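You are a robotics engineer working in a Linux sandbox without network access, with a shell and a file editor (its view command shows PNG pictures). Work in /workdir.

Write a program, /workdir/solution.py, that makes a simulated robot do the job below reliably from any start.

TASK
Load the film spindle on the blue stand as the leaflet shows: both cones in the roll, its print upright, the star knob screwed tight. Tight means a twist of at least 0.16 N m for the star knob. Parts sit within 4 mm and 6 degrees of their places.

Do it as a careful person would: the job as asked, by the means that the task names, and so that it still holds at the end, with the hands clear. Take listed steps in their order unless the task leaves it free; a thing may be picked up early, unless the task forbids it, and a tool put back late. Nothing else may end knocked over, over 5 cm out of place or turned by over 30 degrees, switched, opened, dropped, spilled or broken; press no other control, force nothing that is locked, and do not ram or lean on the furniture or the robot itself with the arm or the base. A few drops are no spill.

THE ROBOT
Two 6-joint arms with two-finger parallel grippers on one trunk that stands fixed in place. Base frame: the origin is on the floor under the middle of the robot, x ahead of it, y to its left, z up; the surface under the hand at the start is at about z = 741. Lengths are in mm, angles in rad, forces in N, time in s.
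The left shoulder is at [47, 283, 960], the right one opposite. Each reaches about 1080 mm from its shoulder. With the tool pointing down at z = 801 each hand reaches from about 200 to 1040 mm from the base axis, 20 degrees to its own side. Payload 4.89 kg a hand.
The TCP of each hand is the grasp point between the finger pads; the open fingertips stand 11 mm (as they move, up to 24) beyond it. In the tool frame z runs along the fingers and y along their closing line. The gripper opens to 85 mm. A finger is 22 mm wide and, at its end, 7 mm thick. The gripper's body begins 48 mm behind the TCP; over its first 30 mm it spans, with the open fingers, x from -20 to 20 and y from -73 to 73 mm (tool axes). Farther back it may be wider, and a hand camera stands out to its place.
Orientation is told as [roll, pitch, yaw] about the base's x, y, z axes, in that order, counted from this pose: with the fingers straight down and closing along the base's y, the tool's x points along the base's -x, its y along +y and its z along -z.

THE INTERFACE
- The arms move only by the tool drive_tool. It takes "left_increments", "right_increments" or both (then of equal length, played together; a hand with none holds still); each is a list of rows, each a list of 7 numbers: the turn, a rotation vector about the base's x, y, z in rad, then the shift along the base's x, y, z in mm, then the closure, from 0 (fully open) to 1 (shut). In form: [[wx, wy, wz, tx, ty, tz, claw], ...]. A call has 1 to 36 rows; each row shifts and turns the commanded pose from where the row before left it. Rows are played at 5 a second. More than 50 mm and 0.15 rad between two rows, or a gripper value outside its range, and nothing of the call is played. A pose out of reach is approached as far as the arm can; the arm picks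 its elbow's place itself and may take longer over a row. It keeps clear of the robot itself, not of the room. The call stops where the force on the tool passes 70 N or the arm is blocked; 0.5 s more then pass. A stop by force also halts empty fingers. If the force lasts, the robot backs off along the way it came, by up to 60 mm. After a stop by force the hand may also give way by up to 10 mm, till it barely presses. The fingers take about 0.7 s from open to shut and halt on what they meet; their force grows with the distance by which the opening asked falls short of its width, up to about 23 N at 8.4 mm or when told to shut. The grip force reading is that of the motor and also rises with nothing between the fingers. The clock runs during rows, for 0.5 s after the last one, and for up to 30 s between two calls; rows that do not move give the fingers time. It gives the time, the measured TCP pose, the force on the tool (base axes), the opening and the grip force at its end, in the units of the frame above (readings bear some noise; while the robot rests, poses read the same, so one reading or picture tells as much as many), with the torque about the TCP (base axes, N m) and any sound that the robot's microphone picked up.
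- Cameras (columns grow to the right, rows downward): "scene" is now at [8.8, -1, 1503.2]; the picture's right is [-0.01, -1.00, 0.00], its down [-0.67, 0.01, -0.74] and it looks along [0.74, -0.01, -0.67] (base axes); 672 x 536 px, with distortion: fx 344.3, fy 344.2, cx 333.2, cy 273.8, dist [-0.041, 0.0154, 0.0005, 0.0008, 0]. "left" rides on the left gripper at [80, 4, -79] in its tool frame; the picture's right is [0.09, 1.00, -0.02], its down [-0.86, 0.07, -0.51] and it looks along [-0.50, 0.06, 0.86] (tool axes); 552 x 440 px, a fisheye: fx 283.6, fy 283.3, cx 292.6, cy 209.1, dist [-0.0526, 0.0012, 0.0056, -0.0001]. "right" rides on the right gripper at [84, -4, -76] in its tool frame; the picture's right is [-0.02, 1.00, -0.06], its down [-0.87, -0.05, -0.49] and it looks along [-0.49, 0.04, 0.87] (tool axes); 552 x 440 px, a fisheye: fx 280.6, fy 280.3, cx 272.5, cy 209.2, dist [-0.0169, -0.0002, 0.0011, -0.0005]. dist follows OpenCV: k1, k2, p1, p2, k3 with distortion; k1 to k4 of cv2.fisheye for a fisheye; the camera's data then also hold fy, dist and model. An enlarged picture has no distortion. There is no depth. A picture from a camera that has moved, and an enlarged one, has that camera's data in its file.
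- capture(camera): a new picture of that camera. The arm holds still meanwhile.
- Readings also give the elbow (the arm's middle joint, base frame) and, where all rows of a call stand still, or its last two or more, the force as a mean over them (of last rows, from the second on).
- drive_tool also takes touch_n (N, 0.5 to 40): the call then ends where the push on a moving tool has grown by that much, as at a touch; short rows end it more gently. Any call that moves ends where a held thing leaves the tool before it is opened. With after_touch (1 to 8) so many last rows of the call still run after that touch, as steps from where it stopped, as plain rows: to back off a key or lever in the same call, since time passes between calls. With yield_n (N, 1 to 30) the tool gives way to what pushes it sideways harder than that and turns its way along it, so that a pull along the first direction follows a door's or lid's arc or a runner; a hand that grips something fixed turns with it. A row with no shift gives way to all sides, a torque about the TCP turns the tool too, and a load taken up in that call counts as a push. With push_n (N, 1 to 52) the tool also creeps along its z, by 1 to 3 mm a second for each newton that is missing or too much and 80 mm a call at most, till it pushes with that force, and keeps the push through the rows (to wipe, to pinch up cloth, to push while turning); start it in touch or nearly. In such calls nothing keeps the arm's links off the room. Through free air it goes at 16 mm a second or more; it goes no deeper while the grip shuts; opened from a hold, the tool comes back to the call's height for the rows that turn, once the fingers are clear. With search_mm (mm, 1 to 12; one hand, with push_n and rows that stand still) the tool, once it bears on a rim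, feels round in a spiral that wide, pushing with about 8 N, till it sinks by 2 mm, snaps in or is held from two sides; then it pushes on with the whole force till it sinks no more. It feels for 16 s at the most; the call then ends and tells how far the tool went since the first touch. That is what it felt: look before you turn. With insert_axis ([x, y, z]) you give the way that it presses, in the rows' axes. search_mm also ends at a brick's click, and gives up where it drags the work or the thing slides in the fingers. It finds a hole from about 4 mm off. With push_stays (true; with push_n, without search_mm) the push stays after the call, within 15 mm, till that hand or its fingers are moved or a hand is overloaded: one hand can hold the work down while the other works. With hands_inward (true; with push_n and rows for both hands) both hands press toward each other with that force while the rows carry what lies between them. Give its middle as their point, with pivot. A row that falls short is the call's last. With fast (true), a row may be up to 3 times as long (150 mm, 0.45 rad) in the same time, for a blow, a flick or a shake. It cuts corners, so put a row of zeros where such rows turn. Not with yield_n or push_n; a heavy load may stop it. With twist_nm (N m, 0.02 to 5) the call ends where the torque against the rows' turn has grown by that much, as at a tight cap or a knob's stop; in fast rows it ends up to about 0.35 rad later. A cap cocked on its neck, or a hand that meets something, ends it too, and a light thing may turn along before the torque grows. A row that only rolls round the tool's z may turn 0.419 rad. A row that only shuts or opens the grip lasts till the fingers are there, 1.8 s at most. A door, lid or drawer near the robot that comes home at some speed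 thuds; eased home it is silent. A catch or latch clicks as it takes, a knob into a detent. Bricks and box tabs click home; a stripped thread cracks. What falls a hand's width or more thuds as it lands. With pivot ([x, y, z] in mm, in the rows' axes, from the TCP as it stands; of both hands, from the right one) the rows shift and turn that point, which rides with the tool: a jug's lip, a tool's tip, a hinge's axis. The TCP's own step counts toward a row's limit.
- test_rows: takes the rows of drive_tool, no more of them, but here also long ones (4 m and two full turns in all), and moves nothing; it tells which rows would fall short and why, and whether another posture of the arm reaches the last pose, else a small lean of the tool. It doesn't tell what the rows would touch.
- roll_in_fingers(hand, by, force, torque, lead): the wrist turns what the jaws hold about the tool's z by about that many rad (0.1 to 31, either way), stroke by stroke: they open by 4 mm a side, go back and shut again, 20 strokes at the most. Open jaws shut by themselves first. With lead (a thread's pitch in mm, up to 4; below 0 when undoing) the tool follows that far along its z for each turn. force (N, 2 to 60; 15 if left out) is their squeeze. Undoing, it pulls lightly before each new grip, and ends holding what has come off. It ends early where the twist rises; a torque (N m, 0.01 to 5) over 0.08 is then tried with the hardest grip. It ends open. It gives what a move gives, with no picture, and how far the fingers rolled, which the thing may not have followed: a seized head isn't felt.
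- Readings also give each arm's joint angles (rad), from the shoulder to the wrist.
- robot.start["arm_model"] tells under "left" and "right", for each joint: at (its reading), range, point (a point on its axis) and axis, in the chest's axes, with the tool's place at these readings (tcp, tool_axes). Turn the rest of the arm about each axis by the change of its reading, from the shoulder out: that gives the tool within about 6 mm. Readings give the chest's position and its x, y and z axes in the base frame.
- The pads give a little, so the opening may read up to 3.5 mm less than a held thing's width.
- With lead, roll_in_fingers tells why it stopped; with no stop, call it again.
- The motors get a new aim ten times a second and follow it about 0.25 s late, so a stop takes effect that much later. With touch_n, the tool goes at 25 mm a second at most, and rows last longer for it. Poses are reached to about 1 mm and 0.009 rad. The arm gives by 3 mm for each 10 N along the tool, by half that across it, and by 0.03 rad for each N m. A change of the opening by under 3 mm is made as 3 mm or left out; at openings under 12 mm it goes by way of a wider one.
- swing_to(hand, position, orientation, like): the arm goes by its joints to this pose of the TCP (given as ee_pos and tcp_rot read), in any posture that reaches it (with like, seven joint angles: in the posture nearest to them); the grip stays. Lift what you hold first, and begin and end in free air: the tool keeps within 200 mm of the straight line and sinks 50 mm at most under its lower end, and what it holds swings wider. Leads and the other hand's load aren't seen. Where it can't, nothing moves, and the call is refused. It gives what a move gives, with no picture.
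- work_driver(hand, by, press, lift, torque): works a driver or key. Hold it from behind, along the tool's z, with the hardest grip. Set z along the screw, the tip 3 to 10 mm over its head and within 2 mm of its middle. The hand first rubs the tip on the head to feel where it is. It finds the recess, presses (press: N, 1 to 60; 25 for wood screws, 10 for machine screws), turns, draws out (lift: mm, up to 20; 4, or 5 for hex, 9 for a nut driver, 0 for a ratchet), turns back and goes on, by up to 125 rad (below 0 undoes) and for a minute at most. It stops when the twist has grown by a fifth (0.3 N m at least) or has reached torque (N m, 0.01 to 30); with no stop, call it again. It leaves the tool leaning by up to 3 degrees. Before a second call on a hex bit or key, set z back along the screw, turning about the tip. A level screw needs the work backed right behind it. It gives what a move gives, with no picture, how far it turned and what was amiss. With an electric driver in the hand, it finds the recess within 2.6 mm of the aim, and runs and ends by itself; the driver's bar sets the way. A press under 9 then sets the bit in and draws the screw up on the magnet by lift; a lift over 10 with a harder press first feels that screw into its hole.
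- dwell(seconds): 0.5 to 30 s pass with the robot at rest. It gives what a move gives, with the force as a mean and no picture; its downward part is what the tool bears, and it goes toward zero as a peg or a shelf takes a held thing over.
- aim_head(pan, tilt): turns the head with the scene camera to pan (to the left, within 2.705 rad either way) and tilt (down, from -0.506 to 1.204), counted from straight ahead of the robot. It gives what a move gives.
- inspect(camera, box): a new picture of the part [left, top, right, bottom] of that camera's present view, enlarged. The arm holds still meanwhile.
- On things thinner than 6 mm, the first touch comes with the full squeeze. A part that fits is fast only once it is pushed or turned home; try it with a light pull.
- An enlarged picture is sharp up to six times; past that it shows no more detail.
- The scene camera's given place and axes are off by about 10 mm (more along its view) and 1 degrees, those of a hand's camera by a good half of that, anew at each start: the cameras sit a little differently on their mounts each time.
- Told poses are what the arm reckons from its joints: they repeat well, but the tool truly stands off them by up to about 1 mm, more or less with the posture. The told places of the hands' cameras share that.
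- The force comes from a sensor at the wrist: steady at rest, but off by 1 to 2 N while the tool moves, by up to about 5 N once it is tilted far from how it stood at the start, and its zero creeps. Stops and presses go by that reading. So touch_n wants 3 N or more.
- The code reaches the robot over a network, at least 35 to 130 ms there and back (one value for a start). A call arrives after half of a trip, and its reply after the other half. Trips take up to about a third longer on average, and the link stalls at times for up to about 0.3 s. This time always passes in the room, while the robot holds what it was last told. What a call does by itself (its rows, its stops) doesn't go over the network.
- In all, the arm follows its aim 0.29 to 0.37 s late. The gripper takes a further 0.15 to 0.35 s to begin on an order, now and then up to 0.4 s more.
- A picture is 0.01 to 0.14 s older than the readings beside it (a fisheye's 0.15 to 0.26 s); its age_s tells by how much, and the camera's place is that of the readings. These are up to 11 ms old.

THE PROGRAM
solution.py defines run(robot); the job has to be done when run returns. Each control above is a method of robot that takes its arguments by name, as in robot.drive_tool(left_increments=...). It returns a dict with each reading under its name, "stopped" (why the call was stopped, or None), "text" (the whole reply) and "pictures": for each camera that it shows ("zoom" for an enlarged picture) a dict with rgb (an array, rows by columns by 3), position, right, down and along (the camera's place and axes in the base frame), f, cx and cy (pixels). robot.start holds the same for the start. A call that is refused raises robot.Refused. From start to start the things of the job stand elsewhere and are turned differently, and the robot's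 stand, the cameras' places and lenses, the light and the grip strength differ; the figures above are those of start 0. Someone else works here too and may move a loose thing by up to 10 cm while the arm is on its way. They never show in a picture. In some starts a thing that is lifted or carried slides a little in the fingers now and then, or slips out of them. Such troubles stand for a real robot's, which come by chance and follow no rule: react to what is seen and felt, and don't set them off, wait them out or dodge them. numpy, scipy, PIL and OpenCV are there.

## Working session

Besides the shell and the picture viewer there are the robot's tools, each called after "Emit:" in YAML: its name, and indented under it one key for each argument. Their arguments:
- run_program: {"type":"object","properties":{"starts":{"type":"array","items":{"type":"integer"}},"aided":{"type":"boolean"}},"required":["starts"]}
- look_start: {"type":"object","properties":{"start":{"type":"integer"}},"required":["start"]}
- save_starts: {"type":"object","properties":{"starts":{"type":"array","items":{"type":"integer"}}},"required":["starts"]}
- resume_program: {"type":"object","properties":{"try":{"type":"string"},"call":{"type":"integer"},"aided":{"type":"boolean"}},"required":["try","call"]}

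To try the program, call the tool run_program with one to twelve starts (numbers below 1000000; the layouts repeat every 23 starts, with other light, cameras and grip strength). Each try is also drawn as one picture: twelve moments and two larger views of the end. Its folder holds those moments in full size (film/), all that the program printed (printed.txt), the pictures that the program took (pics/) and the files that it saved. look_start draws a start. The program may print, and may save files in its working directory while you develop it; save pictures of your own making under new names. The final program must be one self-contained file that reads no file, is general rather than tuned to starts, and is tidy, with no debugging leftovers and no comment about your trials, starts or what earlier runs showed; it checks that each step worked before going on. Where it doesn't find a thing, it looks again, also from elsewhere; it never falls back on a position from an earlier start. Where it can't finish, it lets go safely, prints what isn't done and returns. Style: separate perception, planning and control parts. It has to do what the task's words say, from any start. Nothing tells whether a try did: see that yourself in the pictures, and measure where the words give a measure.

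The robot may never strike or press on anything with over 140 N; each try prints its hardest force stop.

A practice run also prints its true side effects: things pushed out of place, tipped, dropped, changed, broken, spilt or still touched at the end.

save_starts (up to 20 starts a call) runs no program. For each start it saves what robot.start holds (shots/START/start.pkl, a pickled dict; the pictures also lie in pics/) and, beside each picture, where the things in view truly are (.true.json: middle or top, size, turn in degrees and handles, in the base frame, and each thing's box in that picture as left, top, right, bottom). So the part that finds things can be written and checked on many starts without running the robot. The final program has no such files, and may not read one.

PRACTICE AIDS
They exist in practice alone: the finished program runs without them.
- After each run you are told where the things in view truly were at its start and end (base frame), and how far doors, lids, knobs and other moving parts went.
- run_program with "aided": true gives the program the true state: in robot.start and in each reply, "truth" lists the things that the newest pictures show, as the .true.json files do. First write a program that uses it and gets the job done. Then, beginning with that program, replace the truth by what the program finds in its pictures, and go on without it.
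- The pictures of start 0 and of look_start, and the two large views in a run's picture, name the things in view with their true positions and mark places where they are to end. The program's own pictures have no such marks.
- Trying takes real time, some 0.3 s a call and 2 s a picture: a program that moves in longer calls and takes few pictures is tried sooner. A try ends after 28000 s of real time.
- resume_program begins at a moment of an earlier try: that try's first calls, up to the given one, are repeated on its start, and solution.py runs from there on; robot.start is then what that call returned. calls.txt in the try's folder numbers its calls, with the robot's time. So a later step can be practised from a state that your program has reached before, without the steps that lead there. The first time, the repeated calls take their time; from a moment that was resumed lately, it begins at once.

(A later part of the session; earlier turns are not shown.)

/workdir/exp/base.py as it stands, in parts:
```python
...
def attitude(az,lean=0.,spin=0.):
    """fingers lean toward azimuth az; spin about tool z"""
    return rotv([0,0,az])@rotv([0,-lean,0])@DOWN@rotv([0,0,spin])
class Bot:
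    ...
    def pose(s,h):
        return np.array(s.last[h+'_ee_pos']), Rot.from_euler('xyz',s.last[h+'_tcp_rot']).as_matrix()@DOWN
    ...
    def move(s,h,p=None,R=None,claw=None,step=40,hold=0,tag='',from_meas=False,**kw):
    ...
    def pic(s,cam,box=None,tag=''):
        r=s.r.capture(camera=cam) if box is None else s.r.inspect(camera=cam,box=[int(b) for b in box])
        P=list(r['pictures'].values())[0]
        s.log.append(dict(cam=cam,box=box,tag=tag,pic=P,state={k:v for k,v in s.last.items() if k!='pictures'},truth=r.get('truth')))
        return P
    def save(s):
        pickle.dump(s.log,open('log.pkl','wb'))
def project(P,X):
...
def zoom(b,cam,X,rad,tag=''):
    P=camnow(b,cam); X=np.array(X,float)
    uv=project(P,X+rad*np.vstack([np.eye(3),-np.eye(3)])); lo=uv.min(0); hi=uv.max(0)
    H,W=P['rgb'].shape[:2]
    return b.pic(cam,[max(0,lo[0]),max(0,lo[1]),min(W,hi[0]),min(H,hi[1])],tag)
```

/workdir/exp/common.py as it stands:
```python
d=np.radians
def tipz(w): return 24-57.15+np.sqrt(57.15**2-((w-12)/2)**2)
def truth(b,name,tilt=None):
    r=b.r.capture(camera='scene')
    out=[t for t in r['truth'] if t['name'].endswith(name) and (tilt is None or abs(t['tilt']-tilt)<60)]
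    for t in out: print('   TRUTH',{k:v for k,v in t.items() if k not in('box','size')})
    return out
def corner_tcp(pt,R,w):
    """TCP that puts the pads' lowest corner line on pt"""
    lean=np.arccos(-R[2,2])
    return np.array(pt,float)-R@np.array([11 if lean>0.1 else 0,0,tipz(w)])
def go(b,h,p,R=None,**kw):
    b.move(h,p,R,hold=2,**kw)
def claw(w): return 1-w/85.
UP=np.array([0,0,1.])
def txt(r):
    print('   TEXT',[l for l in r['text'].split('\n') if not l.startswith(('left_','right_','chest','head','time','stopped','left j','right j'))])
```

View /workdir/my/m1.png

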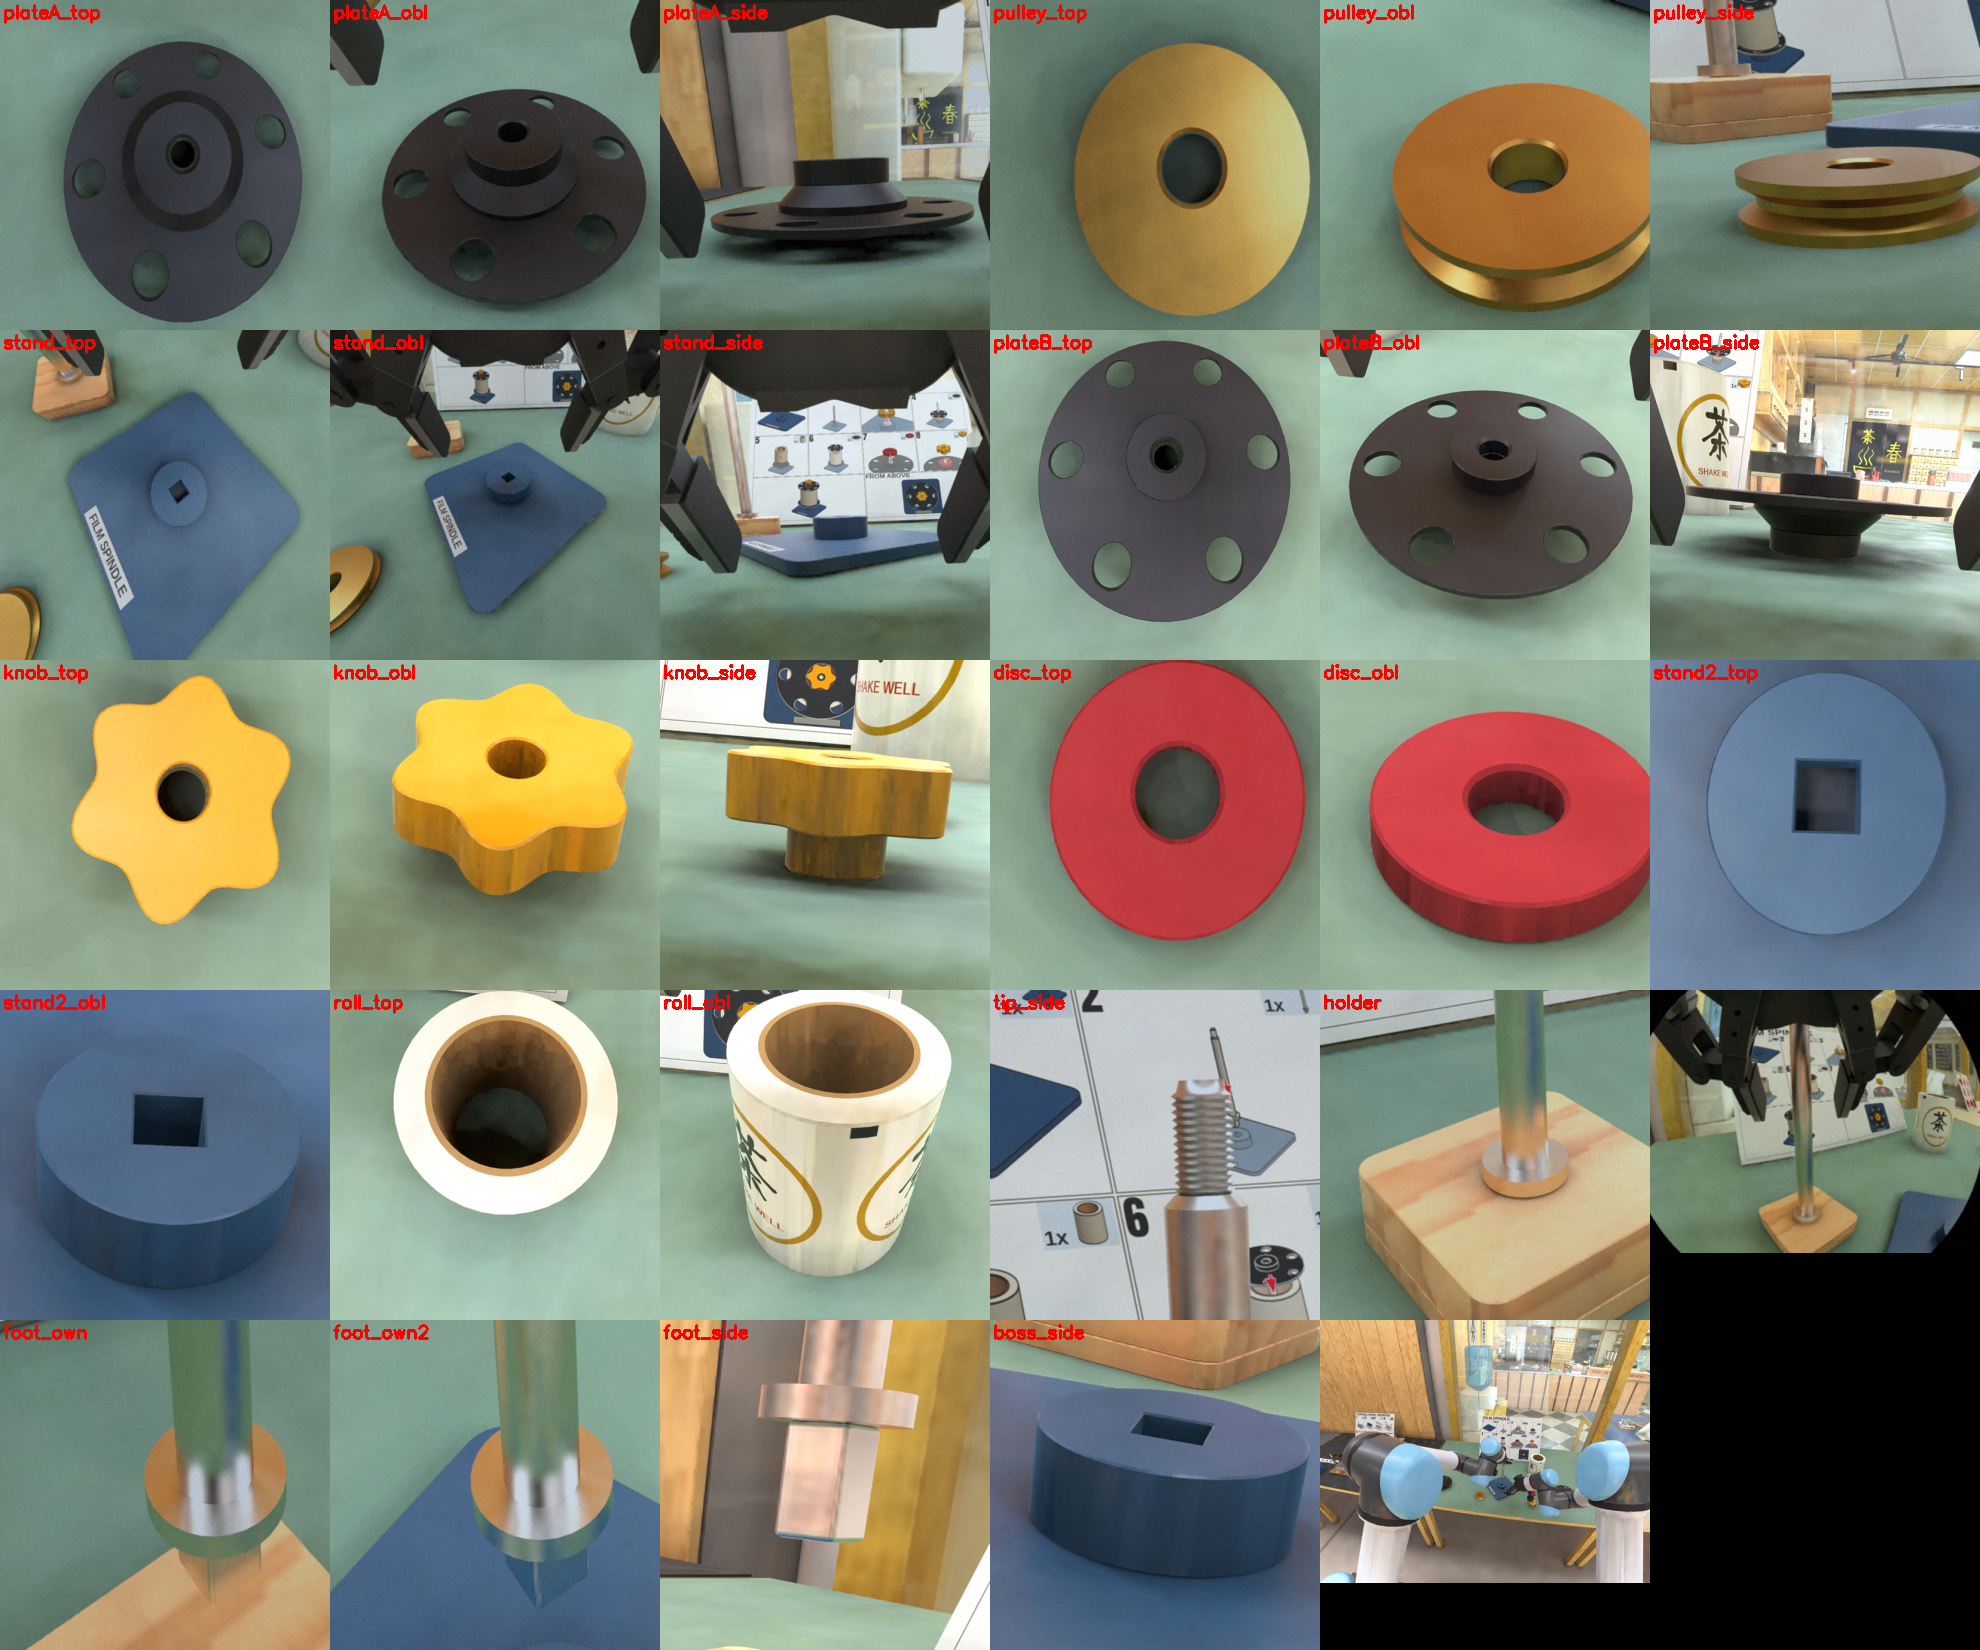

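```bash
cd /workdir && mkdir -p src dev && python3 - <<'X'
import pickle,numpy as np
s=pickle.load(open('shots/3/start.pkl','rb'))
for k,v in s.items():
    if k=='pictures':
        for c,P in v.items(): print(c,{a:b for a,b in P.items() if a!='rgb'})
    elif k!='text': print(k,v)
import glob
for f in sorted(glob.glob('shots/*/start.pkl'),key=lambda f:int(f.split('/')[1]))[:20]:
    s=pickle.load(open(f,'rb')); print(f,s['left_ee_pos'],s['left_tcp_rot'],s['right_ee_pos'],s['right_tcp_rot'],s['head pan, tilt'],round(s['pictures']['scene']['f']),s['pictures']['scene']['position'])
X
```

```text
stopped None
time 0.0
left_ee_pos [617.1, 201.0, 1016.1]
left_tcp_rot [0.0, 0.0, 0.0]
left_ft_force [0.0, 0.0, 0.0]
left_ft_torque [0.0, 0.0, 0.0]
left_grip_width 85.3
left_gripper_force 0.0
left_joint angles [0.148, 0.257, 0.0, 1.607, 1.864, 1.571, 0.148]
left_elbow [166.1, 397.0, 1370.9]
right_ee_pos [562.6, -251.3, 1030.4]
right_tcp_rot [-0.002, 0.0, 0.0]
right_ft_force [0.0, 0.0, 0.0]
right_ft_torque [0.0, 0.0, 0.0]
right_grip_width 85.3
right_gripper_force 0.0
right_joint angles [0.068, 0.087, 0.0, 1.77, 1.857, 1.573, 0.068]
right_elbow [97.1, -410.0, 1383.0]
chest position [0.1, -0.0, 960.1]
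chest axes [[1.0, -0.0001, 0.0], [0.0001, 1.0, 0.0], [0.0, 0.0, 1.0]]
head pan, tilt [-0.089, 0.663]
scene {'position': array([  11.7,   -8.8, 1509.9]), 'right': array([-0.0897, -0.996 ,  0.    ]), 'down': array([-0.6136,  0.0552, -0.7877]), 'along': array([ 0.7845, -0.0706, -0.6161]), 'f': 343.4, 'cx': 336.5, 'cy': 272.7, 'fy': 342.9, 'dist': array([-0.0547,  0.0183, -0.0006,  0.0015,  0.    ]), 'model': 'radial', 'age_s': 0.036}
right {'position': array([ 484.4, -248.9, 1111.1]), 'right': array([ 0.0746,  0.997 , -0.0175]), 'down': array([ 0.8914, -0.0588,  0.4493]), 'along': array([ 0.447 , -0.0491, -0.8932]), 'f': 282.2, 'cx': 286.9, 'cy': 223.5, 'fy': 282.0, 'dist': array([-0.0714, -0.0127,  0.0008,  0.0004]), 'model': 'fisheye', 'age_s': 0.211}
left {'position': array([ 541.1,  197.5, 1093.7]), 'right': array([0.0254, 0.9971, 0.0713]), 'down': array([ 0.8994, -0.054 ,  0.4338]), 'along': array([ 0.4363,  0.0531, -0.8982]), 'f': 269.3, 'cx': 273.7, 'cy': 227.7, 'fy': 269.0, 'dist': array([-0.0303,  0.0048, -0.0012,  0.0003]), 'model': 'fisheye', 'age_s': 0.183}
arm_model {'left': {'at': [0.14835, 0.25656, 0.0, 1.60675, 1.86401, 1.57097, 0.148], 'range': [[-2.96706, 2.96706], [-1.65806, 1.95477], [0.0, 0.0], [0.03491, 2.86234], [-1.15192, 4.76475], [-2.96706, 2.96706], [-3.05433, 3.05433]], 'point': [[60.0, 420.0, 0.0], [39.6, 283.5, 0.0], [39.6, 283.5, 0.0], [165.6, 397.1, 411.1], [536.8, 341.6, 298.0], [518.1, 216.0, 298.0], [617.0, 201.2, 198.1]], 'axis': [[0.0, 0.0, -1.0], [0.1479, 0.989, 0.0], [0.0, 0.0, 0.0], [0.1479, 0.989, 0.0], [-0.1479, -0.989, 0.0], [0.989, -0.1479, 0.0006], [-0.0006, 0.0, 1.0]], 'slides': [False, False, False, False, False, False, False], 'tcp': [617.1, 201.2, 56.0], 'tool_axes': [[-1.0, 0.0005, -0.0006], [0.0005, 1.0, 0.0], [0.0006, 0.0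, -1.0]]}, 'right': {'at': [0.06877, 0.08779, 0.0, 1.76959, 1.85686, 1.57167, 0.06824], 'range': [[-2.96706, 2.96706], [-1.65806, 1.95477], [0.0, 0.0], [0.03491, 2.86234], [-1.15192, 4.76475], [-2.96706, 2.96706], [-3.05433, 3.05433]], 'point': [[60.0, -420.0, 0.0], [50.5, -282.3, 0.0], [50.5, -282.3, 0.0], [96.7, -410.5, 423.4], [471.8, -384.6, 312.6], [463.1, -257.9, 312.6], [562.8, -251.1, 212.5]], 'axis': [[0.0, 0.0, 1.0], [-0.0687, 0.9976, 0.0], [0.0, 0.0, 0.0], [-0.0687, 0.9976, 0.0], [0.0687, -0.9976, 0.0], [-0.9976, -0.0687, 0.0005], [-0.0004, -0.0009, -1.0]], 'slides': [False, False, False, False, False, False, False], 'tcp': [562.7, -251.3, 70.5], 'tool_axes': [[-1.0, -0.0006, 0.0004], [-0.0006, 1.0, -0.0009], [-0.0004, -0.0009, -1.0]]}}
shots/0/start.pkl [564.6, 238.9, 1059.8] [0.0, 0.0, 0.0] [646.4, -406.1, 1095.9] [0.0, 0.002, 0.0] [-0.01, 0.733] 344 [ 8.8000e+00 -1.0000e+00  1.5032e+03]
shots/1/start.pkl [643.8, 325.7, 1028.7] [0.0, 0.0, 0.0] [578.2, -287.9, 1018.9] [0.0, -0.002, 0.0] [-0.002, 0.716] 295 [ 9.6000e+00 -2.0000e-01  1.5049e+03]
shots/2/start.pkl [611.9, 360.2, 1084.9] [0.0, -0.002, 0.0] [632.2, -198.0, 1046.0] [0.0, 0.0, 0.0] [0.091, 0.646] 353 [  12.5    9.  1511.7]
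shots/3/start.pkl [617.1, 201.0, 1016.1] [0.0, 0.0, 0.0] [562.6, -251.3, 1030.4] [-0.002, 0.0, 0.0] [-0.089, 0.663] 343 [  11.7   -8.8 1509.9]
shots/4/start.pkl [497.3, 258.5, 1059.5] [0.0, 0.0, 0.0] [568.4, -236.2, 1086.2] [0.0, 0.0, 0.0] [0.04, 0.55] 331 [  16.6    4.2 1521.3]
shots/5/start.pkl [627.0, 446.2, 1033.8] [0.0, 0.0, 0.0] [617.2, -139.4, 1040.7] [0.0, 0.0, 0.0] [0.157, 0.688] 354 [   9.9   15.2 1507.7]
shots/6/start.pkl [521.1, 207.2, 1098.6] [0.0, 0.0, 0.002] [682.5, -401.1, 1064.3] [0.0, 0.0, 0.0] [0.023, 0.778] 358 [   6.4    2.  1499. ]
shots/7/start.pkl [524.4, 200.0, 1092.6] [0.0, -0.002, 0.002] [597.4, -398.5, 1039.5] [0.0, 0.0, 0.0] [-0.052, 0.724] 355 [   9.1   -4.9 1504. ]
shots/8/start.pkl [630.9, 402.8, 1031.8] [0.0, 0.0, 0.0] [551.0, -102.9, 1079.7] [0.002, 0.0, 0.0] [0.199, 0.745] 330 [   6.4   18.7 1502.1]
shots/9/start.pkl [510.1, 232.0, 1073.0] [-0.002, 0.0, 0.0] [723.7, -343.4, 1008.6] [0.0, 0.0, -0.002] [-0.049, 0.747] 349 [   8.    -4.6 1502. ]
shots/10/start.pkl [492.0, 335.8, 1087.5] [0.0, 0.0, 0.0] [552.5, -93.8, 1047.3] [0.002, 0.0, 0.0] [0.199, 0.73] 371 [   7.1   18.7 1503.5]
shots/11/start.pkl [651.7, 385.3, 1106.5] [0.0, 0.0, 0.0] [596.5, -118.1, 1040.1] [0.0, 0.0, 0.0] [0.108, 0.81] 365 [   4.1    9.7 1496.2]
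shots/12/start.pkl [657.1, 363.5, 1038.0] [0.0, 0.0, 0.0] [631.4, -160.5, 1037.8] [0.0, 0.002, 0.0] [0.031, 0.667] 405 [  12.     3.  1509.7]
shots/13/start.pkl [545.4, 321.6, 1051.7] [-0.002, 0.002, 0.0] [559.4, -225.1, 1063.0] [0.0, 0.0, -0.002] [0.044, 0.672] 290 [  11.8    4.3 1509.2]
shots/14/start.pkl [598.2, 180.1, 1086.1] [0.0, 0.0, 0.0] [502.6, -360.4, 1074.8] [0.0, 0.0, 0.0] [-0.113, 0.873] 332 [ 1.0000e-01 -9.7000e+00  1.4905e+03]
shots/15/start.pkl [506.4, 239.5, 1045.3] [0.0, 0.0, 0.0] [679.9, -279.2, 1042.7] [0.0, -0.002, 0.0] [0.033, 0.759] 368 [   7.4    3.1 1500.8]
shots/16/start.pkl [600.5, 301.5, 1054.0] [0.0, 0.0, 0.0] [537.8, -158.6, 1092.1] [0.0, 0.0, 0.0] [0.0, 0.682] 399 [ 1.1300e+01 -1.0000e-01  1.5082e+03]
shots/17/start.pkl [547.9, 257.3, 1073.6] [0.0, 0.0, 0.0] [624.4, -330.9, 1069.3] [0.002, 0.0, 0.002] [-0.047, 0.763] 354 [   7.1   -4.3 1500.5]
shots/18/start.pkl [606.9, 352.0, 1010.8] [0.0, 0.0, 0.0] [696.6, -269.5, 1002.7] [0.0, 0.0, 0.0] [0.072, 0.726] 281 [   9.     6.9 1504. ]
shots/19/start.pkl [554.2, 317.0, 1094.3] [0.0, 0.0, 0.0] [542.6, -140.9, 1081.0] [0.0, 0.0, 0.0] [0.103, 0.735] 343 [   8.2    9.7 1503.2]
```

```bash
cd /workdir && cat > exp/e9.py <<'X'
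def look(b,h,X,R,dist):
    return np.array(X,float)-R@(np.array([80,0,-78])+dist*np.array([-np.sin(d(15)),0,np.cos(d(15))]))
def run(robot):
    b=Bot(robot)
    park={'left':[470,500,1090],'right':[470,-500,1090]}
    try:
        for h in park: b.move(h,park[h],attitude(0))
        robot.aim_head(pan=0,tilt=0.76)
        P=b.pic('scene',tag='scene'); T=b.log[-1]['truth']; robot.start['pictures']['scene']=P
        for ys in ((-60,620),(-620,60)):
            uv=project(P,np.array([[x,y,z] for x in (480,1120) for y in ys for z in (741,741+(130 if x>1000 else 0))]))
            b.pic('scene',[*np.maximum(uv.min(0),0),*np.minimum(uv.max(0),[672,536])],'half')
        st=[t for t in T if t['name'].endswith('stand')][0]; print([t['name'] for t in T]); print(st)
        S=np.array(st.get('top',st.get('middle')),float); S[2]=765
        for h,sg in (('left',1),('right',-1)):
            hd=np.arctan2(S[1]-sg*283,S[0]-47)
            for az,lean,dist in ((0,0,350),(-80,0,210),(80,0,210),(0,42,200),(0,-20,240)):
                R=attitude(hd+d(az),d(lean)); p=look(b,h,S,R,dist)
                b.move(h,p,R,hold=2); zoom(b,h,S-[0,0,15],105,'stand')
            b.move(h,b.pose(h)[0]+UP*120,attitude(hd))
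            for t in T:
                n=t['name'].split('_')[-1]; c=np.array(t.get('top',t.get('middle')),float)
                if n not in('plate','pulley','disc','knob','roll','holder') or abs(c[1])>560: continue
                side=1 if n=='holder' else -1 if n=='roll' else np.sign(c[1]+.01)
                if side!=sg: continue
                hd=np.arctan2(c[1]-sg*283,c[0]-47); R=attitude(hd,d(42 if n in('holder','roll') else 20))
                b.move(h,look(b,h,c,R,480 if n=='holder' else 330),R,hold=2); zoom(b,h,c,150,n)
            b.move(h,park[h],attitude(0))
    finally: b.save()
X
python3 - <<'X'
import json,glob
print(json.load(open(glob.glob('/workdir/shots/52/pics/*scene*.true.json')[0])))
X
cat exp/base.py exp/common.py exp/e9.py > solution.py
```

```text
{'time_s': 0.0, 'things': [{'name': 'spindle', 'centre': [856.0, 94.0, 852.0], 'size': [25.0, 25.0, 207.0], 'yaw': -78.0, 'tilt': 0, 'foot_top_z': [749.0, 955.0], 'box': [332, 259, 340, 309]}, {'name': 'brass pulley', 'centre': [654.0, 104.0, 747.0], 'size': [51.0, 51.0, 11.0], 'yaw': 145.0, 'tilt': 0, 'foot_top_z': [741.0, 752.0], 'box': [317, 350, 335, 366]}, {'name': 'side plate', 'centre': [729.0, 358.0, 760.0], 'size': [129.0, 129.0, 37.0], 'yaw': -20.0, 'tilt': 0, 'foot_top_z': [741.0, 778.0], 'box': [227, 317, 269, 348]}, {'name': 'printed film roll', 'centre': [904.0, -254.0, 803.0], 'size': [100.0, 100.0, 124.0], 'yaw': -143.0, 'tilt': 0, 'foot_top_z': [741.0, 865.0], 'box': [423, 272, 459, 319]}, {'name': 'side plate', 'centre': [694.0, -397.0, 760.0], 'size': [129.0, 129.0, 37.0], 'yaw': -84.0, 'tilt': 180, 'foot_top_z': [741.0, 778.0], 'box': [474, 336, 521, 372]}, {'name': 'red brake disc', 'centre': [701.0, -210.0, 745.0], 'size': [42.0, 42.0, 8.0], 'yaw': -157.0, 'tilt': 0, 'foot_top_z':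 [741.0, 749.0], 'box': [425, 346, 440, 359]}, {'name': 'star knob', 'centre': [619.0, -198.0, 751.0], 'size': [41.0, 41.0, 21.0], 'yaw': 174.0, 'tilt': 0, 'foot_top_z': [741.0, 762.0], 'box': [425, 364, 441, 380]}, {'name': 'spindle holder', 'centre': [856.0, 94.0, 753.0], 'size': [76.0, 76.0, 25.0], 'yaw': -76.0, 'tilt': 0, 'foot_top_z': [741.0, 766.0], 'box': [323, 298, 349, 321]}, {'name': 'loading stand', 'centre': [735.0, -22.0, 754.0], 'size': [152.0, 152.0, 27.0], 'yaw': -147.0, 'tilt': 0, 'foot_top_z': [741.0, 768.0], 'box': [338, 317, 403, 366]}]}
```

```bash
cd /workdir && sed -i "s/st.get('top',st.get('middle'))/st['centre']/; s/t.get('top',t.get('middle'))/t['centre']/; s/split('_')/split(' ')/" exp/e9.py && cat exp/base.py exp/common.py exp/e9.py > solution.py
```

```text
(no output)
```

Emit:
run_program:
  starts: [0,1,2,3,4,5,8,14,18,19]
  aided: true

```text
start 0: the program crashed; ended at 5 s after 6 calls; force stops 0; side effects: none; picture: runs/014_start0/film.png
truly, at the start (base frame, mm): 
truly, at the end (base frame, mm): 
[2.1]  ->[ 470.  500. 1090.] left p=[469.7, 500.2, 1090.0] r=[-0.004, -0.002, 0.0] F=[-0.3, -0.8, 0.0] T=[0.12, -0.04, 0.0] w=85.3 g=0.0 stop=None {}
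[3.9]  ->[ 470. -500. 1090.] right p=[469.3, -500.0, 1089.5] r=[0.002, -0.002, 0.0] F=[0.5, -0.2, 0.0] T=[0.05, 0.07, 0.0] w=85.3 g=0.1 stop=None {}
Traceback (most recent call last):
  File "solution.py", line 99, in run
    st=[t for t in T if t['name'].endswith('stand')][0]; print([t['name'] for t in T]); print(st)
       ~~~~~~~~~~~~~~~~~~~~~~~~~~~~~~~~~~~~~~~~~~~~~^^^
IndexError: list index out of range

start 1: the program crashed; ended at 6 s after 6 calls; force stops 0; side effects: none; picture: runs/014_start1/film.png
truly, at the start (base frame, mm): 
truly, at the end (base frame, mm): 
[2.3]  ->[ 470.  500. 1090.] left p=[470.4, 500.1, 1090.4] r=[-0.002, -0.001, 0.0] F=[0.2, 0.1, 0.0] T=[-0.01, 0.03, -0.01] w=85.0 g=0.0 stop=None {}
[4.6]  ->[ 470. -500. 1090.] right p=[470.0, -499.2, 1090.3] r=[0.0, -0.002, 0.0] F=[0.6, 0.5, 0.0] T=[-0.08, 0.09, 0.0] w=85.0 g=0.1 stop=None {}
Traceback (most recent call last):
  File "solution.py", line 99, in run
    st=[t for t in T if t['name'].endswith('stand')][0]; print([t['name'] for t in T]); print(st)
       ~~~~~~~~~~~~~~~~~~~~~~~~~~~~~~~~~~~~~~~~~~~~~^^^
IndexError: list index out of range

start 2: the program crashed; ended at 6 s after 6 calls; force stops 0; side effects: none; picture: runs/014_start2/film.png
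truly, at the start (base frame, mm): 
truly, at the end (base frame, mm): 
[1.7]  ->[ 470.  500. 1090.] left p=[468.8, 500.7, 1090.3] r=[-0.004, -0.006, 0.0] F=[0.0, 0.0, -0.5] T=[0.01, 0.0, 0.02] w=85.3 g=0.1 stop=None {}
[4.3]  ->[ 470. -500. 1090.] right p=[469.9, -499.8, 1089.6] r=[0.004, -0.003, 0.0] F=[0.4, 0.3, 0.1] T=[-0.06, 0.07, 0.02] w=85.3 g=0.1 stop=None {}
Traceback (most recent call last):
  File "solution.py", line 99, in run
    st=[t for t in T if t['name'].endswith('stand')][0]; print([t['name'] for t in T]); print(st)
       ~~~~~~~~~~~~~~~~~~~~~~~~~~~~~~~~~~~~~~~~~~~~~^^^
IndexError: list index out of range

start 3: the program crashed; ended at 6 s after 6 calls; force stops 0; side effects: none; picture: runs/014_start3/film.png
truly, at the start (base frame, mm): 
truly, at the end (base frame, mm): 
[2.5]  ->[ 470.  500. 1090.] left p=[470.3, 500.0, 1089.9] r=[-0.004, -0.003, 0.0] F=[-0.1, -0.3, 0.2] T=[0.05, -0.02, -0.01] w=85.3 g=0.1 stop=None {}
[4.7]  ->[ 470. -500. 1090.] right p=[470.3, -499.8, 1090.3] r=[0.002, -0.002, 0.0] F=[-0.2, 0.6, 0.0] T=[-0.08, -0.01, 0.0] w=85.3 g=0.1 stop=None {}
Traceback (most recent call last):
  File "solution.py", line 99, in run
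    st=[t for t in T if t['name'].endswith('stand')][0]; print([t['name'] for t in T]); print(st)
       ~~~~~~~~~~~~~~~~~~~~~~~~~~~~~~~~~~~~~~~~~~~~~^^^
IndexError: list index out of range

start 4: the program crashed; ended at 6 s after 6 calls; force stops 0; side effects: none; picture: runs/014_start4/film.png
truly, at the start (base frame, mm): 
truly, at the end (base frame, mm): 
[2.1]  ->[ 470.  500. 1090.] left p=[469.4, 500.4, 1090.1] r=[-0.003, 0.0, 0.0] F=[0.6, 0.3, 0.2] T=[-0.01, 0.09, -0.01] w=85.2 g=0.1 stop=None {}
[4.5]  ->[ 470. -500. 1090.] right p=[469.7, -500.2, 1090.0] r=[0.003, -0.002, 0.0] F=[0.0, 0.1, -0.4] T=[-0.01, 0.02, 0.0] w=85.2 g=0.1 stop=None {}
Traceback (most recent call last):
  File "solution.py", line 99, in run
    st=[t for t in T if t['name'].endswith('stand')][0]; print([t['name'] for t in T]); print(st)
       ~~~~~~~~~~~~~~~~~~~~~~~~~~~~~~~~~~~~~~~~~~~~~^^^
IndexError: list index out of range

start 5: the program crashed; ended at 6 s after 6 calls; force stops 0; side effects: none; picture: runs/014_start5/film.png
truly, at the start (base frame, mm): 
truly, at the end (base frame, mm): 
[1.7]  ->[ 470.  500. 1090.] left p=[470.4, 500.6, 1089.2] r=[-0.001, -0.004, 0.0] F=[0.3, 0.1, -0.5] T=[0.01, 0.05, 0.0] w=85.3 g=0.0 stop=None {}
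[4.4]  ->[ 470. -500. 1090.] right p=[469.4, -500.8, 1089.4] r=[0.003, -0.002, 0.0] F=[0.7, 0.8, 0.6] T=[-0.11, 0.13, -0.01] w=85.3 g=0.0 stop=None {}
Traceback (most recent call last):
  File "solution.py", line 99, in run
    st=[t for t in T if t['name'].endswith('stand')][0]; print([t['name'] for t in T]); print(st)
       ~~~~~~~~~~~~~~~~~~~~~~~~~~~~~~~~~~~~~~~~~~~~~^^^
IndexError: list index out of range

start 8: the program crashed; ended at 6 s after 6 calls; force stops 0; side effects: none; picture: runs/014_start8/film.png
truly, at the start (base frame, mm): 
truly, at the end (base frame, mm): 
[1.7]  ->[ 470.  500. 1090.] left p=[469.6, 499.7, 1089.8] r=[-0.002, -0.004, 0.0] F=[0.2, -0.3, -0.4] T=[0.06, 0.03, 0.01] w=85.0 g=0.2 stop=None {}
[4.6]  ->[ 470. -500. 1090.] right p=[468.9, -499.6, 1089.9] r=[0.003, -0.001, 0.0] F=[-0.4, 0.1, -0.1] T=[-0.01, -0.04, -0.01] w=85.0 g=0.0 stop=None {}
Traceback (most recent call last):
  File "solution.py", line 99, in run
    st=[t for t in T if t['name'].endswith('stand')][0]; print([t['name'] for t in T]); print(st)
       ~~~~~~~~~~~~~~~~~~~~~~~~~~~~~~~~~~~~~~~~~~~~~^^^
IndexError: list index out of range

start 14: the program crashed; ended at 5 s after 6 calls; force stops 0; side effects: none; picture: runs/014_start14/film.png
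truly, at the start (base frame, mm): 
truly, at the end (base frame, mm): 
[2.4]  ->[ 470.  500. 1090.] left p=[470.3, 499.3, 1089.1] r=[-0.003, -0.002, 0.0] F=[0.1, -0.6, 0.4] T=[0.08, 0.01, 0.01] w=85.3 g=0.0 stop=None {}
[3.9]  ->[ 470. -500. 1090.] right p=[469.5, -500.6, 1089.9] r=[0.003, -0.002, 0.0] F=[0.6, 0.3, 0.1] T=[-0.07, 0.09, 0.0] w=85.3 g=0.0 stop=None {}
Traceback (most recent call last):
  File "solution.py", line 99, in run
    st=[t for t in T if t['name'].endswith('stand')][0]; print([t['name'] for t in T]); print(st)
       ~~~~~~~~~~~~~~~~~~~~~~~~~~~~~~~~~~~~~~~~~~~~~^^^
IndexError: list index out of range

start 18: the program crashed; ended at 6 s after 6 calls; force stops 0; side effects: none; picture: runs/014_start18/film.png
truly, at the start (base frame, mm): 
truly, at the end (base frame, mm): 
[2.0]  ->[ 470.  500. 1090.] left p=[470.0, 499.9, 1089.7] r=[-0.002, -0.002, 0.0] F=[1.2, -0.1, 0.3] T=[0.02, 0.17, 0.01] w=85.1 g=0.1 stop=None {}
[4.7]  ->[ 470. -500. 1090.] right p=[469.2, -499.5, 1089.6] r=[0.002, -0.004, 0.0] F=[0.6, 0.1, 0.0] T=[-0.01, 0.11, -0.02] w=85.1 g=0.0 stop=None {}
Traceback (most recent call last):
  File "solution.py", line 99, in run
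    st=[t for t in T if t['name'].endswith('stand')][0]; print([t['name'] for t in T]); print(st)
       ~~~~~~~~~~~~~~~~~~~~~~~~~~~~~~~~~~~~~~~~~~~~~^^^
IndexError: list index out of range

start 19: the program crashed; ended at 6 s after 6 calls; force stops 0; side effects: none; picture: runs/014_start19/film.png
truly, at the start (base frame, mm): 
truly, at the end (base frame, mm): 
[1.9]  ->[ 470.  500. 1090.] left p=[470.0, 499.9, 1089.8] r=[-0.003, -0.002, 0.0] F=[0.0, -0.4, -0.4] T=[0.06, -0.01, 0.0] w=85.2 g=0.0 stop=None {}
[4.7]  ->[ 470. -500. 1090.] right p=[469.7, -499.7, 1089.8] r=[0.004, -0.002, 0.0] F=[0.4, 0.7, -0.6] T=[-0.11, 0.09, 0.0] w=85.2 g=0.0 stop=None {}
Traceback (most recent call last):
  File "solution.py", line 99, in run
    st=[t for t in T if t['name'].endswith('stand')][0]; print([t['name'] for t in T]); print(st)
       ~~~~~~~~~~~~~~~~~~~~~~~~~~~~~~~~~~~~~~~~~~~~~^^^
IndexError: list index out of range
```

Emit:
run_program:
  starts: [7,9,10,11,12,13,15,17]
  aided: true

```text
start 7: the program crashed; ended at 5 s after 6 calls; force stops 0; side effects: none; picture: runs/015_start7/film.png
truly, at the start (base frame, mm): spindle middle [937.0, 53.0, 850.0], turned 81.0 degrees; brass pulley middle [767.0, -208.0, 745.0], turned 171.0 degrees; side plate middle [727.0, 181.0, 758.0], turned 51.0 degrees; printed film roll middle [911.0, -263.0, 801.0], turned -28.0 degrees; side plate middle [720.0, -406.0, 758.0], turned -82.0 degrees; red brake disc middle [894.0, 194.0, 743.0], turned -102.0 degrees; star knob middle [633.0, -221.0, 750.0], turned -111.0 degrees
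truly, at the end (base frame, mm): spindle middle [937.0, 53.0, 850.0], turned 81.0 degrees; brass pulley middle [767.0, -208.0, 745.0], turned 171.0 degrees; side plate middle [727.0, 181.0, 758.0], turned 51.0 degrees; printed film roll middle [911.0, -263.0, 801.0], turned -28.0 degrees; side plate middle [720.0, -406.0, 758.0], turned -82.0 degrees; red brake disc middle [894.0, 194.0, 743.0], turned -102.0 degrees; star knob middle [633.0, -221.0, 750.0], turned -111.0 degrees
[2.2]  ->[ 470.  500. 1090.] left p=[469.3, 500.0, 1090.3] r=[-0.004, -0.003, 0.002] F=[0.2, 0.2, 0.2] T=[-0.03, 0.04, -0.01] w=85.2 g=0.0 stop=None {}
[3.9]  ->[ 470. -500. 1090.] right p=[469.9, -499.7, 1089.7] r=[0.003, -0.003, 0.0] F=[0.1, 0.0, -0.1] T=[-0.01, 0.02, -0.01] w=85.2 g=0.0 stop=None {}
Traceback (most recent call last):
  File "solution.py", line 99, in run
    st=[t for t in T if t['name'].endswith('stand')][0]; print([t['name'] for t in T]); print(st)
       ~~~~~~~~~~~~~~~~~~~~~~~~~~~~~~~~~~~~~~~~~~~~~^^^
IndexError: list index out of range

start 9: the program crashed; ended at 6 s after 6 calls; force stops 0; side effects: none; picture: runs/015_start9/film.png
truly, at the start (base frame, mm): spindle middle [750.0, 172.0, 850.0], turned -177.0 degrees; brass pulley middle [764.0, -208.0, 745.0], turned -125.0 degrees; side plate middle [804.0, 334.0, 757.0], turned 50.0 degrees; printed film roll middle [934.0, -254.0, 801.0], turned 117.0 degrees; side plate middle [729.0, -328.0, 757.0], turned -96.0 degrees; red brake disc middle [848.0, 107.0, 743.0], turned 55.0 degrees; star knob middle [693.0, -201.0, 749.0], turned 12.0 degrees; loading stand middle [823.0, -57.0, 752.0], turned -49.0 degrees; spindle holder middle [750.0, 172.0, 751.0], turned -90.0 degrees
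truly, at the end (base frame, mm): spindle middle [750.0, 172.0, 850.0], turned -177.0 degrees; brass pulley middle [764.0, -208.0, 745.0], turned -125.0 degrees; side plate middle [804.0, 334.0, 757.0], turned 50.0 degrees; printed film roll middle [934.0, -254.0, 801.0], turned 117.0 degrees; side plate middle [729.0, -328.0, 757.0], turned -96.0 degrees; red brake disc middle [848.0, 107.0, 743.0], turned 55.0 degrees; star knob middle [693.0, -201.0, 749.0], turned 12.0 degrees
[2.1]  ->[ 470.  500. 1090.] left p=[469.9, 500.5, 1090.0] r=[-0.005, -0.002, 0.0] F=[-0.2, -0.5, -0.7] T=[0.06, -0.04, 0.02] w=85.1 g=0.0 stop=None {}
[4.4]  ->[ 470. -500. 1090.] right p=[469.7, -500.1, 1090.1] r=[0.002, -0.003, -0.002] F=[-0.1, 0.3, -0.1] T=[-0.05, 0.01, -0.01] w=85.1 g=0.0 stop=None {}
Traceback (most recent call last):
  File "solution.py", line 99, in run
    st=[t for t in T if t['name'].endswith('stand')][0]; print([t['name'] for t in T]); print(st)
       ~~~~~~~~~~~~~~~~~~~~~~~~~~~~~~~~~~~~~~~~~~~~~^^^
IndexError: list index out of range

start 10: the program crashed; ended at 6 s after 6 calls; force stops 0; side effects: none; picture: runs/015_start10/film.png
truly, at the start (base frame, mm): spindle middle [914.0, 293.0, 841.0], turned 64.0 degrees; brass pulley middle [726.0, 308.0, 737.0], turned 140.0 degrees; side plate middle [739.0, 487.0, 750.0], turned -132.0 degrees; printed film roll middle [921.0, 2.0, 792.0], turned 134.0 degrees; side plate middle [882.0, -195.0, 750.0], turned -80.0 degrees; red brake disc middle [604.0, 135.0, 735.0], turned -72.0 degrees; star knob middle [719.0, -38.0, 742.0], turned 147.0 degrees
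truly, at the end (base frame, mm): spindle middle [914.0, 293.0, 841.0], turned 64.0 degrees; brass pulley middle [726.0, 308.0, 737.0], turned 140.0 degrees; side plate middle [739.0, 487.0, 750.0], turned -132.0 degrees; printed film roll middle [921.0, 2.0, 792.0], turned 134.0 degrees; side plate middle [882.0, -195.0, 750.0], turned -80.0 degrees; red brake disc middle [604.0, 135.0, 735.0], turned -72.0 degrees; star knob middle [719.0, -38.0, 742.0], turned 147.0 degrees
[1.8]  ->[ 470.  500. 1090.] left p=[469.7, 499.4, 1089.6] r=[-0.004, -0.002, 0.0] F=[-0.1, 0.3, 0.3] T=[-0.05, -0.03, 0.01] w=85.1 g=0.0 stop=None {}
[4.7]  ->[ 470. -500. 1090.] right p=[470.1, -499.8, 1090.6] r=[0.004, -0.002, 0.0] F=[0.3, 0.3, 0.3] T=[-0.05, 0.05, 0.0] w=85.1 g=0.0 stop=None {}
Traceback (most recent call last):
  File "solution.py", line 99, in run
    st=[t for t in T if t['name'].endswith('stand')][0]; print([t['name'] for t in T]); print(st)
       ~~~~~~~~~~~~~~~~~~~~~~~~~~~~~~~~~~~~~~~~~~~~~^^^
IndexError: list index out of range

start 11: the program crashed; ended at 6 s after 6 calls; force stops 0; side effects: none; picture: runs/015_start11/film.png
truly, at the start (base frame, mm): spindle middle [751.0, 301.0, 860.0], turned 70.0 degrees; brass pulley middle [653.0, 302.0, 752.0], turned -50.0 degrees; side plate middle [695.0, 490.0, 765.0], turned -41.0 degrees; printed film roll middle [964.0, -132.0, 809.0], turned 85.0 degrees; side plate middle [755.0, -263.0, 765.0], turned -126.0 degrees; red brake disc middle [630.0, -125.0, 750.0], turned -125.0 degrees; star knob middle [722.0, -57.0, 756.0], turned 140.0 degrees; spindle holder middle [751.0, 301.0, 758.0], turned -107.0 degrees; loading stand middle [807.0, 113.0, 759.0], turned -84.0 degrees
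truly, at the end (base frame, mm): spindle middle [751.0, 301.0, 860.0], turned 70.0 degrees; brass pulley middle [653.0, 302.0, 752.0], turned -50.0 degrees; side plate middle [695.0, 490.0, 765.0], turned -41.0 degrees; printed film roll middle [964.0, -132.0, 809.0], turned 85.0 degrees; side plate middle [755.0, -263.0, 765.0], turned -126.0 degrees; red brake disc middle [630.0, -125.0, 750.0], turned -125.0 degrees; star knob middle [722.0, -57.0, 756.0], turned 140.0 degrees
[1.9]  ->[ 470.  500. 1090.] left p=[470.0, 499.8, 1089.8] r=[-0.002, -0.004, 0.0] F=[0.0, 0.2, 0.2] T=[-0.02, -0.01, -0.03] w=85.1 g=0.0 stop=None {}
[4.8]  ->[ 470. -500. 1090.] right p=[469.4, -499.8, 1089.5] r=[0.002, -0.002, 0.0] F=[0.3, 0.1, -0.6] T=[-0.03, 0.03, -0.01] w=85.1 g=0.0 stop=None {}
Traceback (most recent call last):
  File "solution.py", line 99, in run
    st=[t for t in T if t['name'].endswith('stand')][0]; print([t['name'] for t in T]); print(st)
       ~~~~~~~~~~~~~~~~~~~~~~~~~~~~~~~~~~~~~~~~~~~~~^^^
IndexError: list index out of range

start 12: the program crashed; ended at 6 s after 6 calls; force stops 0; side effects: none; picture: runs/015_start12/film.png
truly, at the start (base frame, mm): spindle middle [879.0, 249.0, 860.0], turned 26.0 degrees; brass pulley middle [768.0, 216.0, 755.0], turned 152.0 degrees; side plate middle [705.0, 401.0, 768.0], turned 116.0 degrees; printed film roll middle [901.0, -135.0, 811.0], turned -146.0 degrees; side plate middle [711.0, -140.0, 768.0], turned -96.0 degrees; red brake disc middle [989.0, -9.0, 753.0], turned 55.0 degrees; star knob middle [589.0, 25.0, 759.0], turned -96.0 degrees; spindle holder middle [878.0, 249.0, 761.0], turned -65.0 degrees; loading stand middle [834.0, 36.0, 762.0], turned -49.0 degrees
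truly, at the end (base frame, mm): spindle middle [879.0, 249.0, 860.0], turned 26.0 degrees; brass pulley middle [768.0, 216.0, 755.0], turned 152.0 degrees; side plate middle [705.0, 401.0, 768.0], turned 116.0 degrees; printed film roll middle [901.0, -135.0, 811.0], turned -146.0 degrees; side plate middle [711.0, -140.0, 768.0], turned -96.0 degrees; red brake disc middle [989.0, -9.0, 753.0], turned 55.0 degrees; star knob middle [589.0, 25.0, 759.0], turned -96.0 degrees
[1.9]  ->[ 470.  500. 1090.] left p=[469.1, 500.0, 1090.6] r=[-0.002, -0.004, 0.0] F=[0.6, 0.1, -0.1] T=[-0.03, 0.11, 0.01] w=85.1 g=0.1 stop=None {}
[4.7]  ->[ 470. -500. 1090.] right p=[470.0, -500.8, 1089.5] r=[0.004, -0.002, 0.0] F=[0.0, -0.3, 0.3] T=[0.04, 0.01, 0.0] w=85.1 g=0.1 stop=None {}
Traceback (most recent call last):
  File "solution.py", line 99, in run
    st=[t for t in T if t['name'].endswith('stand')][0]; print([t['name'] for t in T]); print(st)
       ~~~~~~~~~~~~~~~~~~~~~~~~~~~~~~~~~~~~~~~~~~~~~^^^
IndexError: list index out of range

start 13: the program crashed; ended at 6 s after 6 calls; force stops 0; side effects: none; picture: runs/015_start13/film.png
truly, at the start (base frame, mm): spindle middle [934.0, 165.0, 849.0], turned -101.0 degrees; brass pulley middle [761.0, 233.0, 745.0], turned -120.0 degrees; side plate middle [675.0, 352.0, 757.0], turned -165.0 degrees; printed film roll middle [922.0, -125.0, 800.0], turned 146.0 degrees; side plate middle [694.0, -323.0, 757.0], turned -96.0 degrees; red brake disc middle [800.0, -124.0, 743.0], turned 178.0 degrees; star knob middle [695.0, -126.0, 749.0], turned -96.0 degrees; loading stand middle [707.0, 67.0, 752.0], turned -120.0 degrees
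truly, at the end (base frame, mm): spindle middle [934.0, 165.0, 849.0], turned -101.0 degrees; brass pulley middle [761.0, 233.0, 745.0], turned -120.0 degrees; side plate middle [675.0, 352.0, 757.0], turned -165.0 degrees; printed film roll middle [922.0, -125.0, 800.0], turned 146.0 degrees; side plate middle [694.0, -323.0, 757.0], turned -96.0 degrees; red brake disc middle [800.0, -124.0, 743.0], turned 178.0 degrees; star knob middle [695.0, -126.0, 749.0], turned -96.0 degrees
[1.7]  ->[ 470.  500. 1090.] left p=[469.6, 500.0, 1090.3] r=[-0.005, -0.002, 0.0] F=[0.6, -0.5, -0.1] T=[0.07, 0.09, -0.01] w=85.1 g=0.0 stop=None {}
[4.1]  ->[ 470. -500. 1090.] right p=[468.8, -500.2, 1089.8] r=[0.004, -0.002, -0.001] F=[-0.6, 0.1, -0.4] T=[-0.03, -0.07, -0.01] w=85.1 g=0.1 stop=None {}
Traceback (most recent call last):
  File "solution.py", line 99, in run
    st=[t for t in T if t['name'].endswith('stand')][0]; print([t['name'] for t in T]); print(st)
       ~~~~~~~~~~~~~~~~~~~~~~~~~~~~~~~~~~~~~~~~~~~~~^^^
IndexError: list index out of range

start 15: the program crashed; ended at 6 s after 6 calls; force stops 0; side effects: none; picture: runs/015_start15/film.png
truly, at the start (base frame, mm): spindle middle [878.0, 215.0, 840.0], turned -101.0 degrees; brass pulley middle [987.0, 12.0, 738.0], turned -5.0 degrees; side plate middle [840.0, 413.0, 751.0], turned -118.0 degrees; printed film roll middle [905.0, -227.0, 793.0], turned 160.0 degrees; side plate middle [717.0, -331.0, 751.0], turned -61.0 degrees; red brake disc middle [600.0, 165.0, 736.0], turned -76.0 degrees; star knob middle [597.0, -163.0, 743.0], turned -26.0 degrees; loading stand middle [739.0, -10.0, 746.0], turned -67.0 degrees
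truly, at the end (base frame, mm): spindle middle [878.0, 215.0, 840.0], turned -101.0 degrees; brass pulley middle [987.0, 12.0, 738.0], turned -5.0 degrees; side plate middle [840.0, 413.0, 751.0], turned -118.0 degrees; printed film roll middle [905.0, -227.0, 793.0], turned 160.0 degrees; side plate middle [717.0, -331.0, 751.0], turned -61.0 degrees; red brake disc middle [600.0, 165.0, 736.0], turned -76.0 degrees; star knob middle [597.0, -163.0, 743.0], turned -26.0 degrees
[2.1]  ->[ 470.  500. 1090.] left p=[469.5, 499.6, 1090.0] r=[-0.003, -0.002, 0.0] F=[-0.1, -0.5, 0.0] T=[0.07, -0.01, 0.0] w=85.3 g=0.0 stop=None {}
[4.4]  ->[ 470. -500. 1090.] right p=[469.9, -500.2, 1089.6] r=[0.003, -0.005, 0.0] F=[-0.4, 0.9, -0.4] T=[-0.13, -0.05, -0.01] w=85.3 g=0.1 stop=None {}
Traceback (most recent call last):
  File "solution.py", line 99, in run
    st=[t for t in T if t['name'].endswith('stand')][0]; print([t['name'] for t in T]); print(st)
       ~~~~~~~~~~~~~~~~~~~~~~~~~~~~~~~~~~~~~~~~~~~~~^^^
IndexError: list index out of range

start 17: the program crashed; ended at 5 s after 6 calls; force stops 0; side effects: none; picture: runs/015_start17/film.png
truly, at the start (base frame, mm): spindle middle [923.0, 127.0, 846.0], turned 82.0 degrees; brass pulley middle [685.0, 115.0, 739.0], turned -128.0 degrees; side plate middle [645.0, 289.0, 752.0], turned -119.0 degrees; printed film roll middle [876.0, -329.0, 796.0], turned -51.0 degrees; side plate middle [687.0, -318.0, 752.0], turned -120.0 degrees; red brake disc middle [577.0, -8.0, 737.0], turned -97.0 degrees; star knob middle [909.0, -132.0, 744.0], turned 103.0 degrees
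truly, at the end (base frame, mm): spindle middle [923.0, 127.0, 846.0], turned 82.0 degrees; brass pulley middle [685.0, 115.0, 739.0], turned -128.0 degrees; side plate middle [645.0, 289.0, 752.0], turned -119.0 degrees; printed film roll middle [876.0, -329.0, 796.0], turned -51.0 degrees; side plate middle [687.0, -318.0, 752.0], turned -120.0 degrees; red brake disc middle [577.0, -8.0, 737.0], turned -97.0 degrees; star knob middle [909.0, -132.0, 744.0], turned 103.0 degrees
[2.0]  ->[ 470.  500. 1090.] left p=[469.6, 500.0, 1089.4] r=[-0.003, -0.002, 0.0] F=[0.3, -0.3, 0.3] T=[0.05, 0.04, 0.0] w=85.2 g=0.1 stop=None {}
[3.9]  ->[ 470. -500. 1090.] right p=[470.1, -500.5, 1089.8] r=[0.005, -0.004, 0.0] F=[-0.3, -0.7, -0.1] T=[0.07, -0.05, 0.0] w=85.2 g=0.1 stop=None {}
Traceback (most recent call last):
  File "solution.py", line 99, in run
    st=[t for t in T if t['name'].endswith('stand')][0]; print([t['name'] for t in T]); print(st)
       ~~~~~~~~~~~~~~~~~~~~~~~~~~~~~~~~~~~~~~~~~~~~~^^^
IndexError: list index out of range
```

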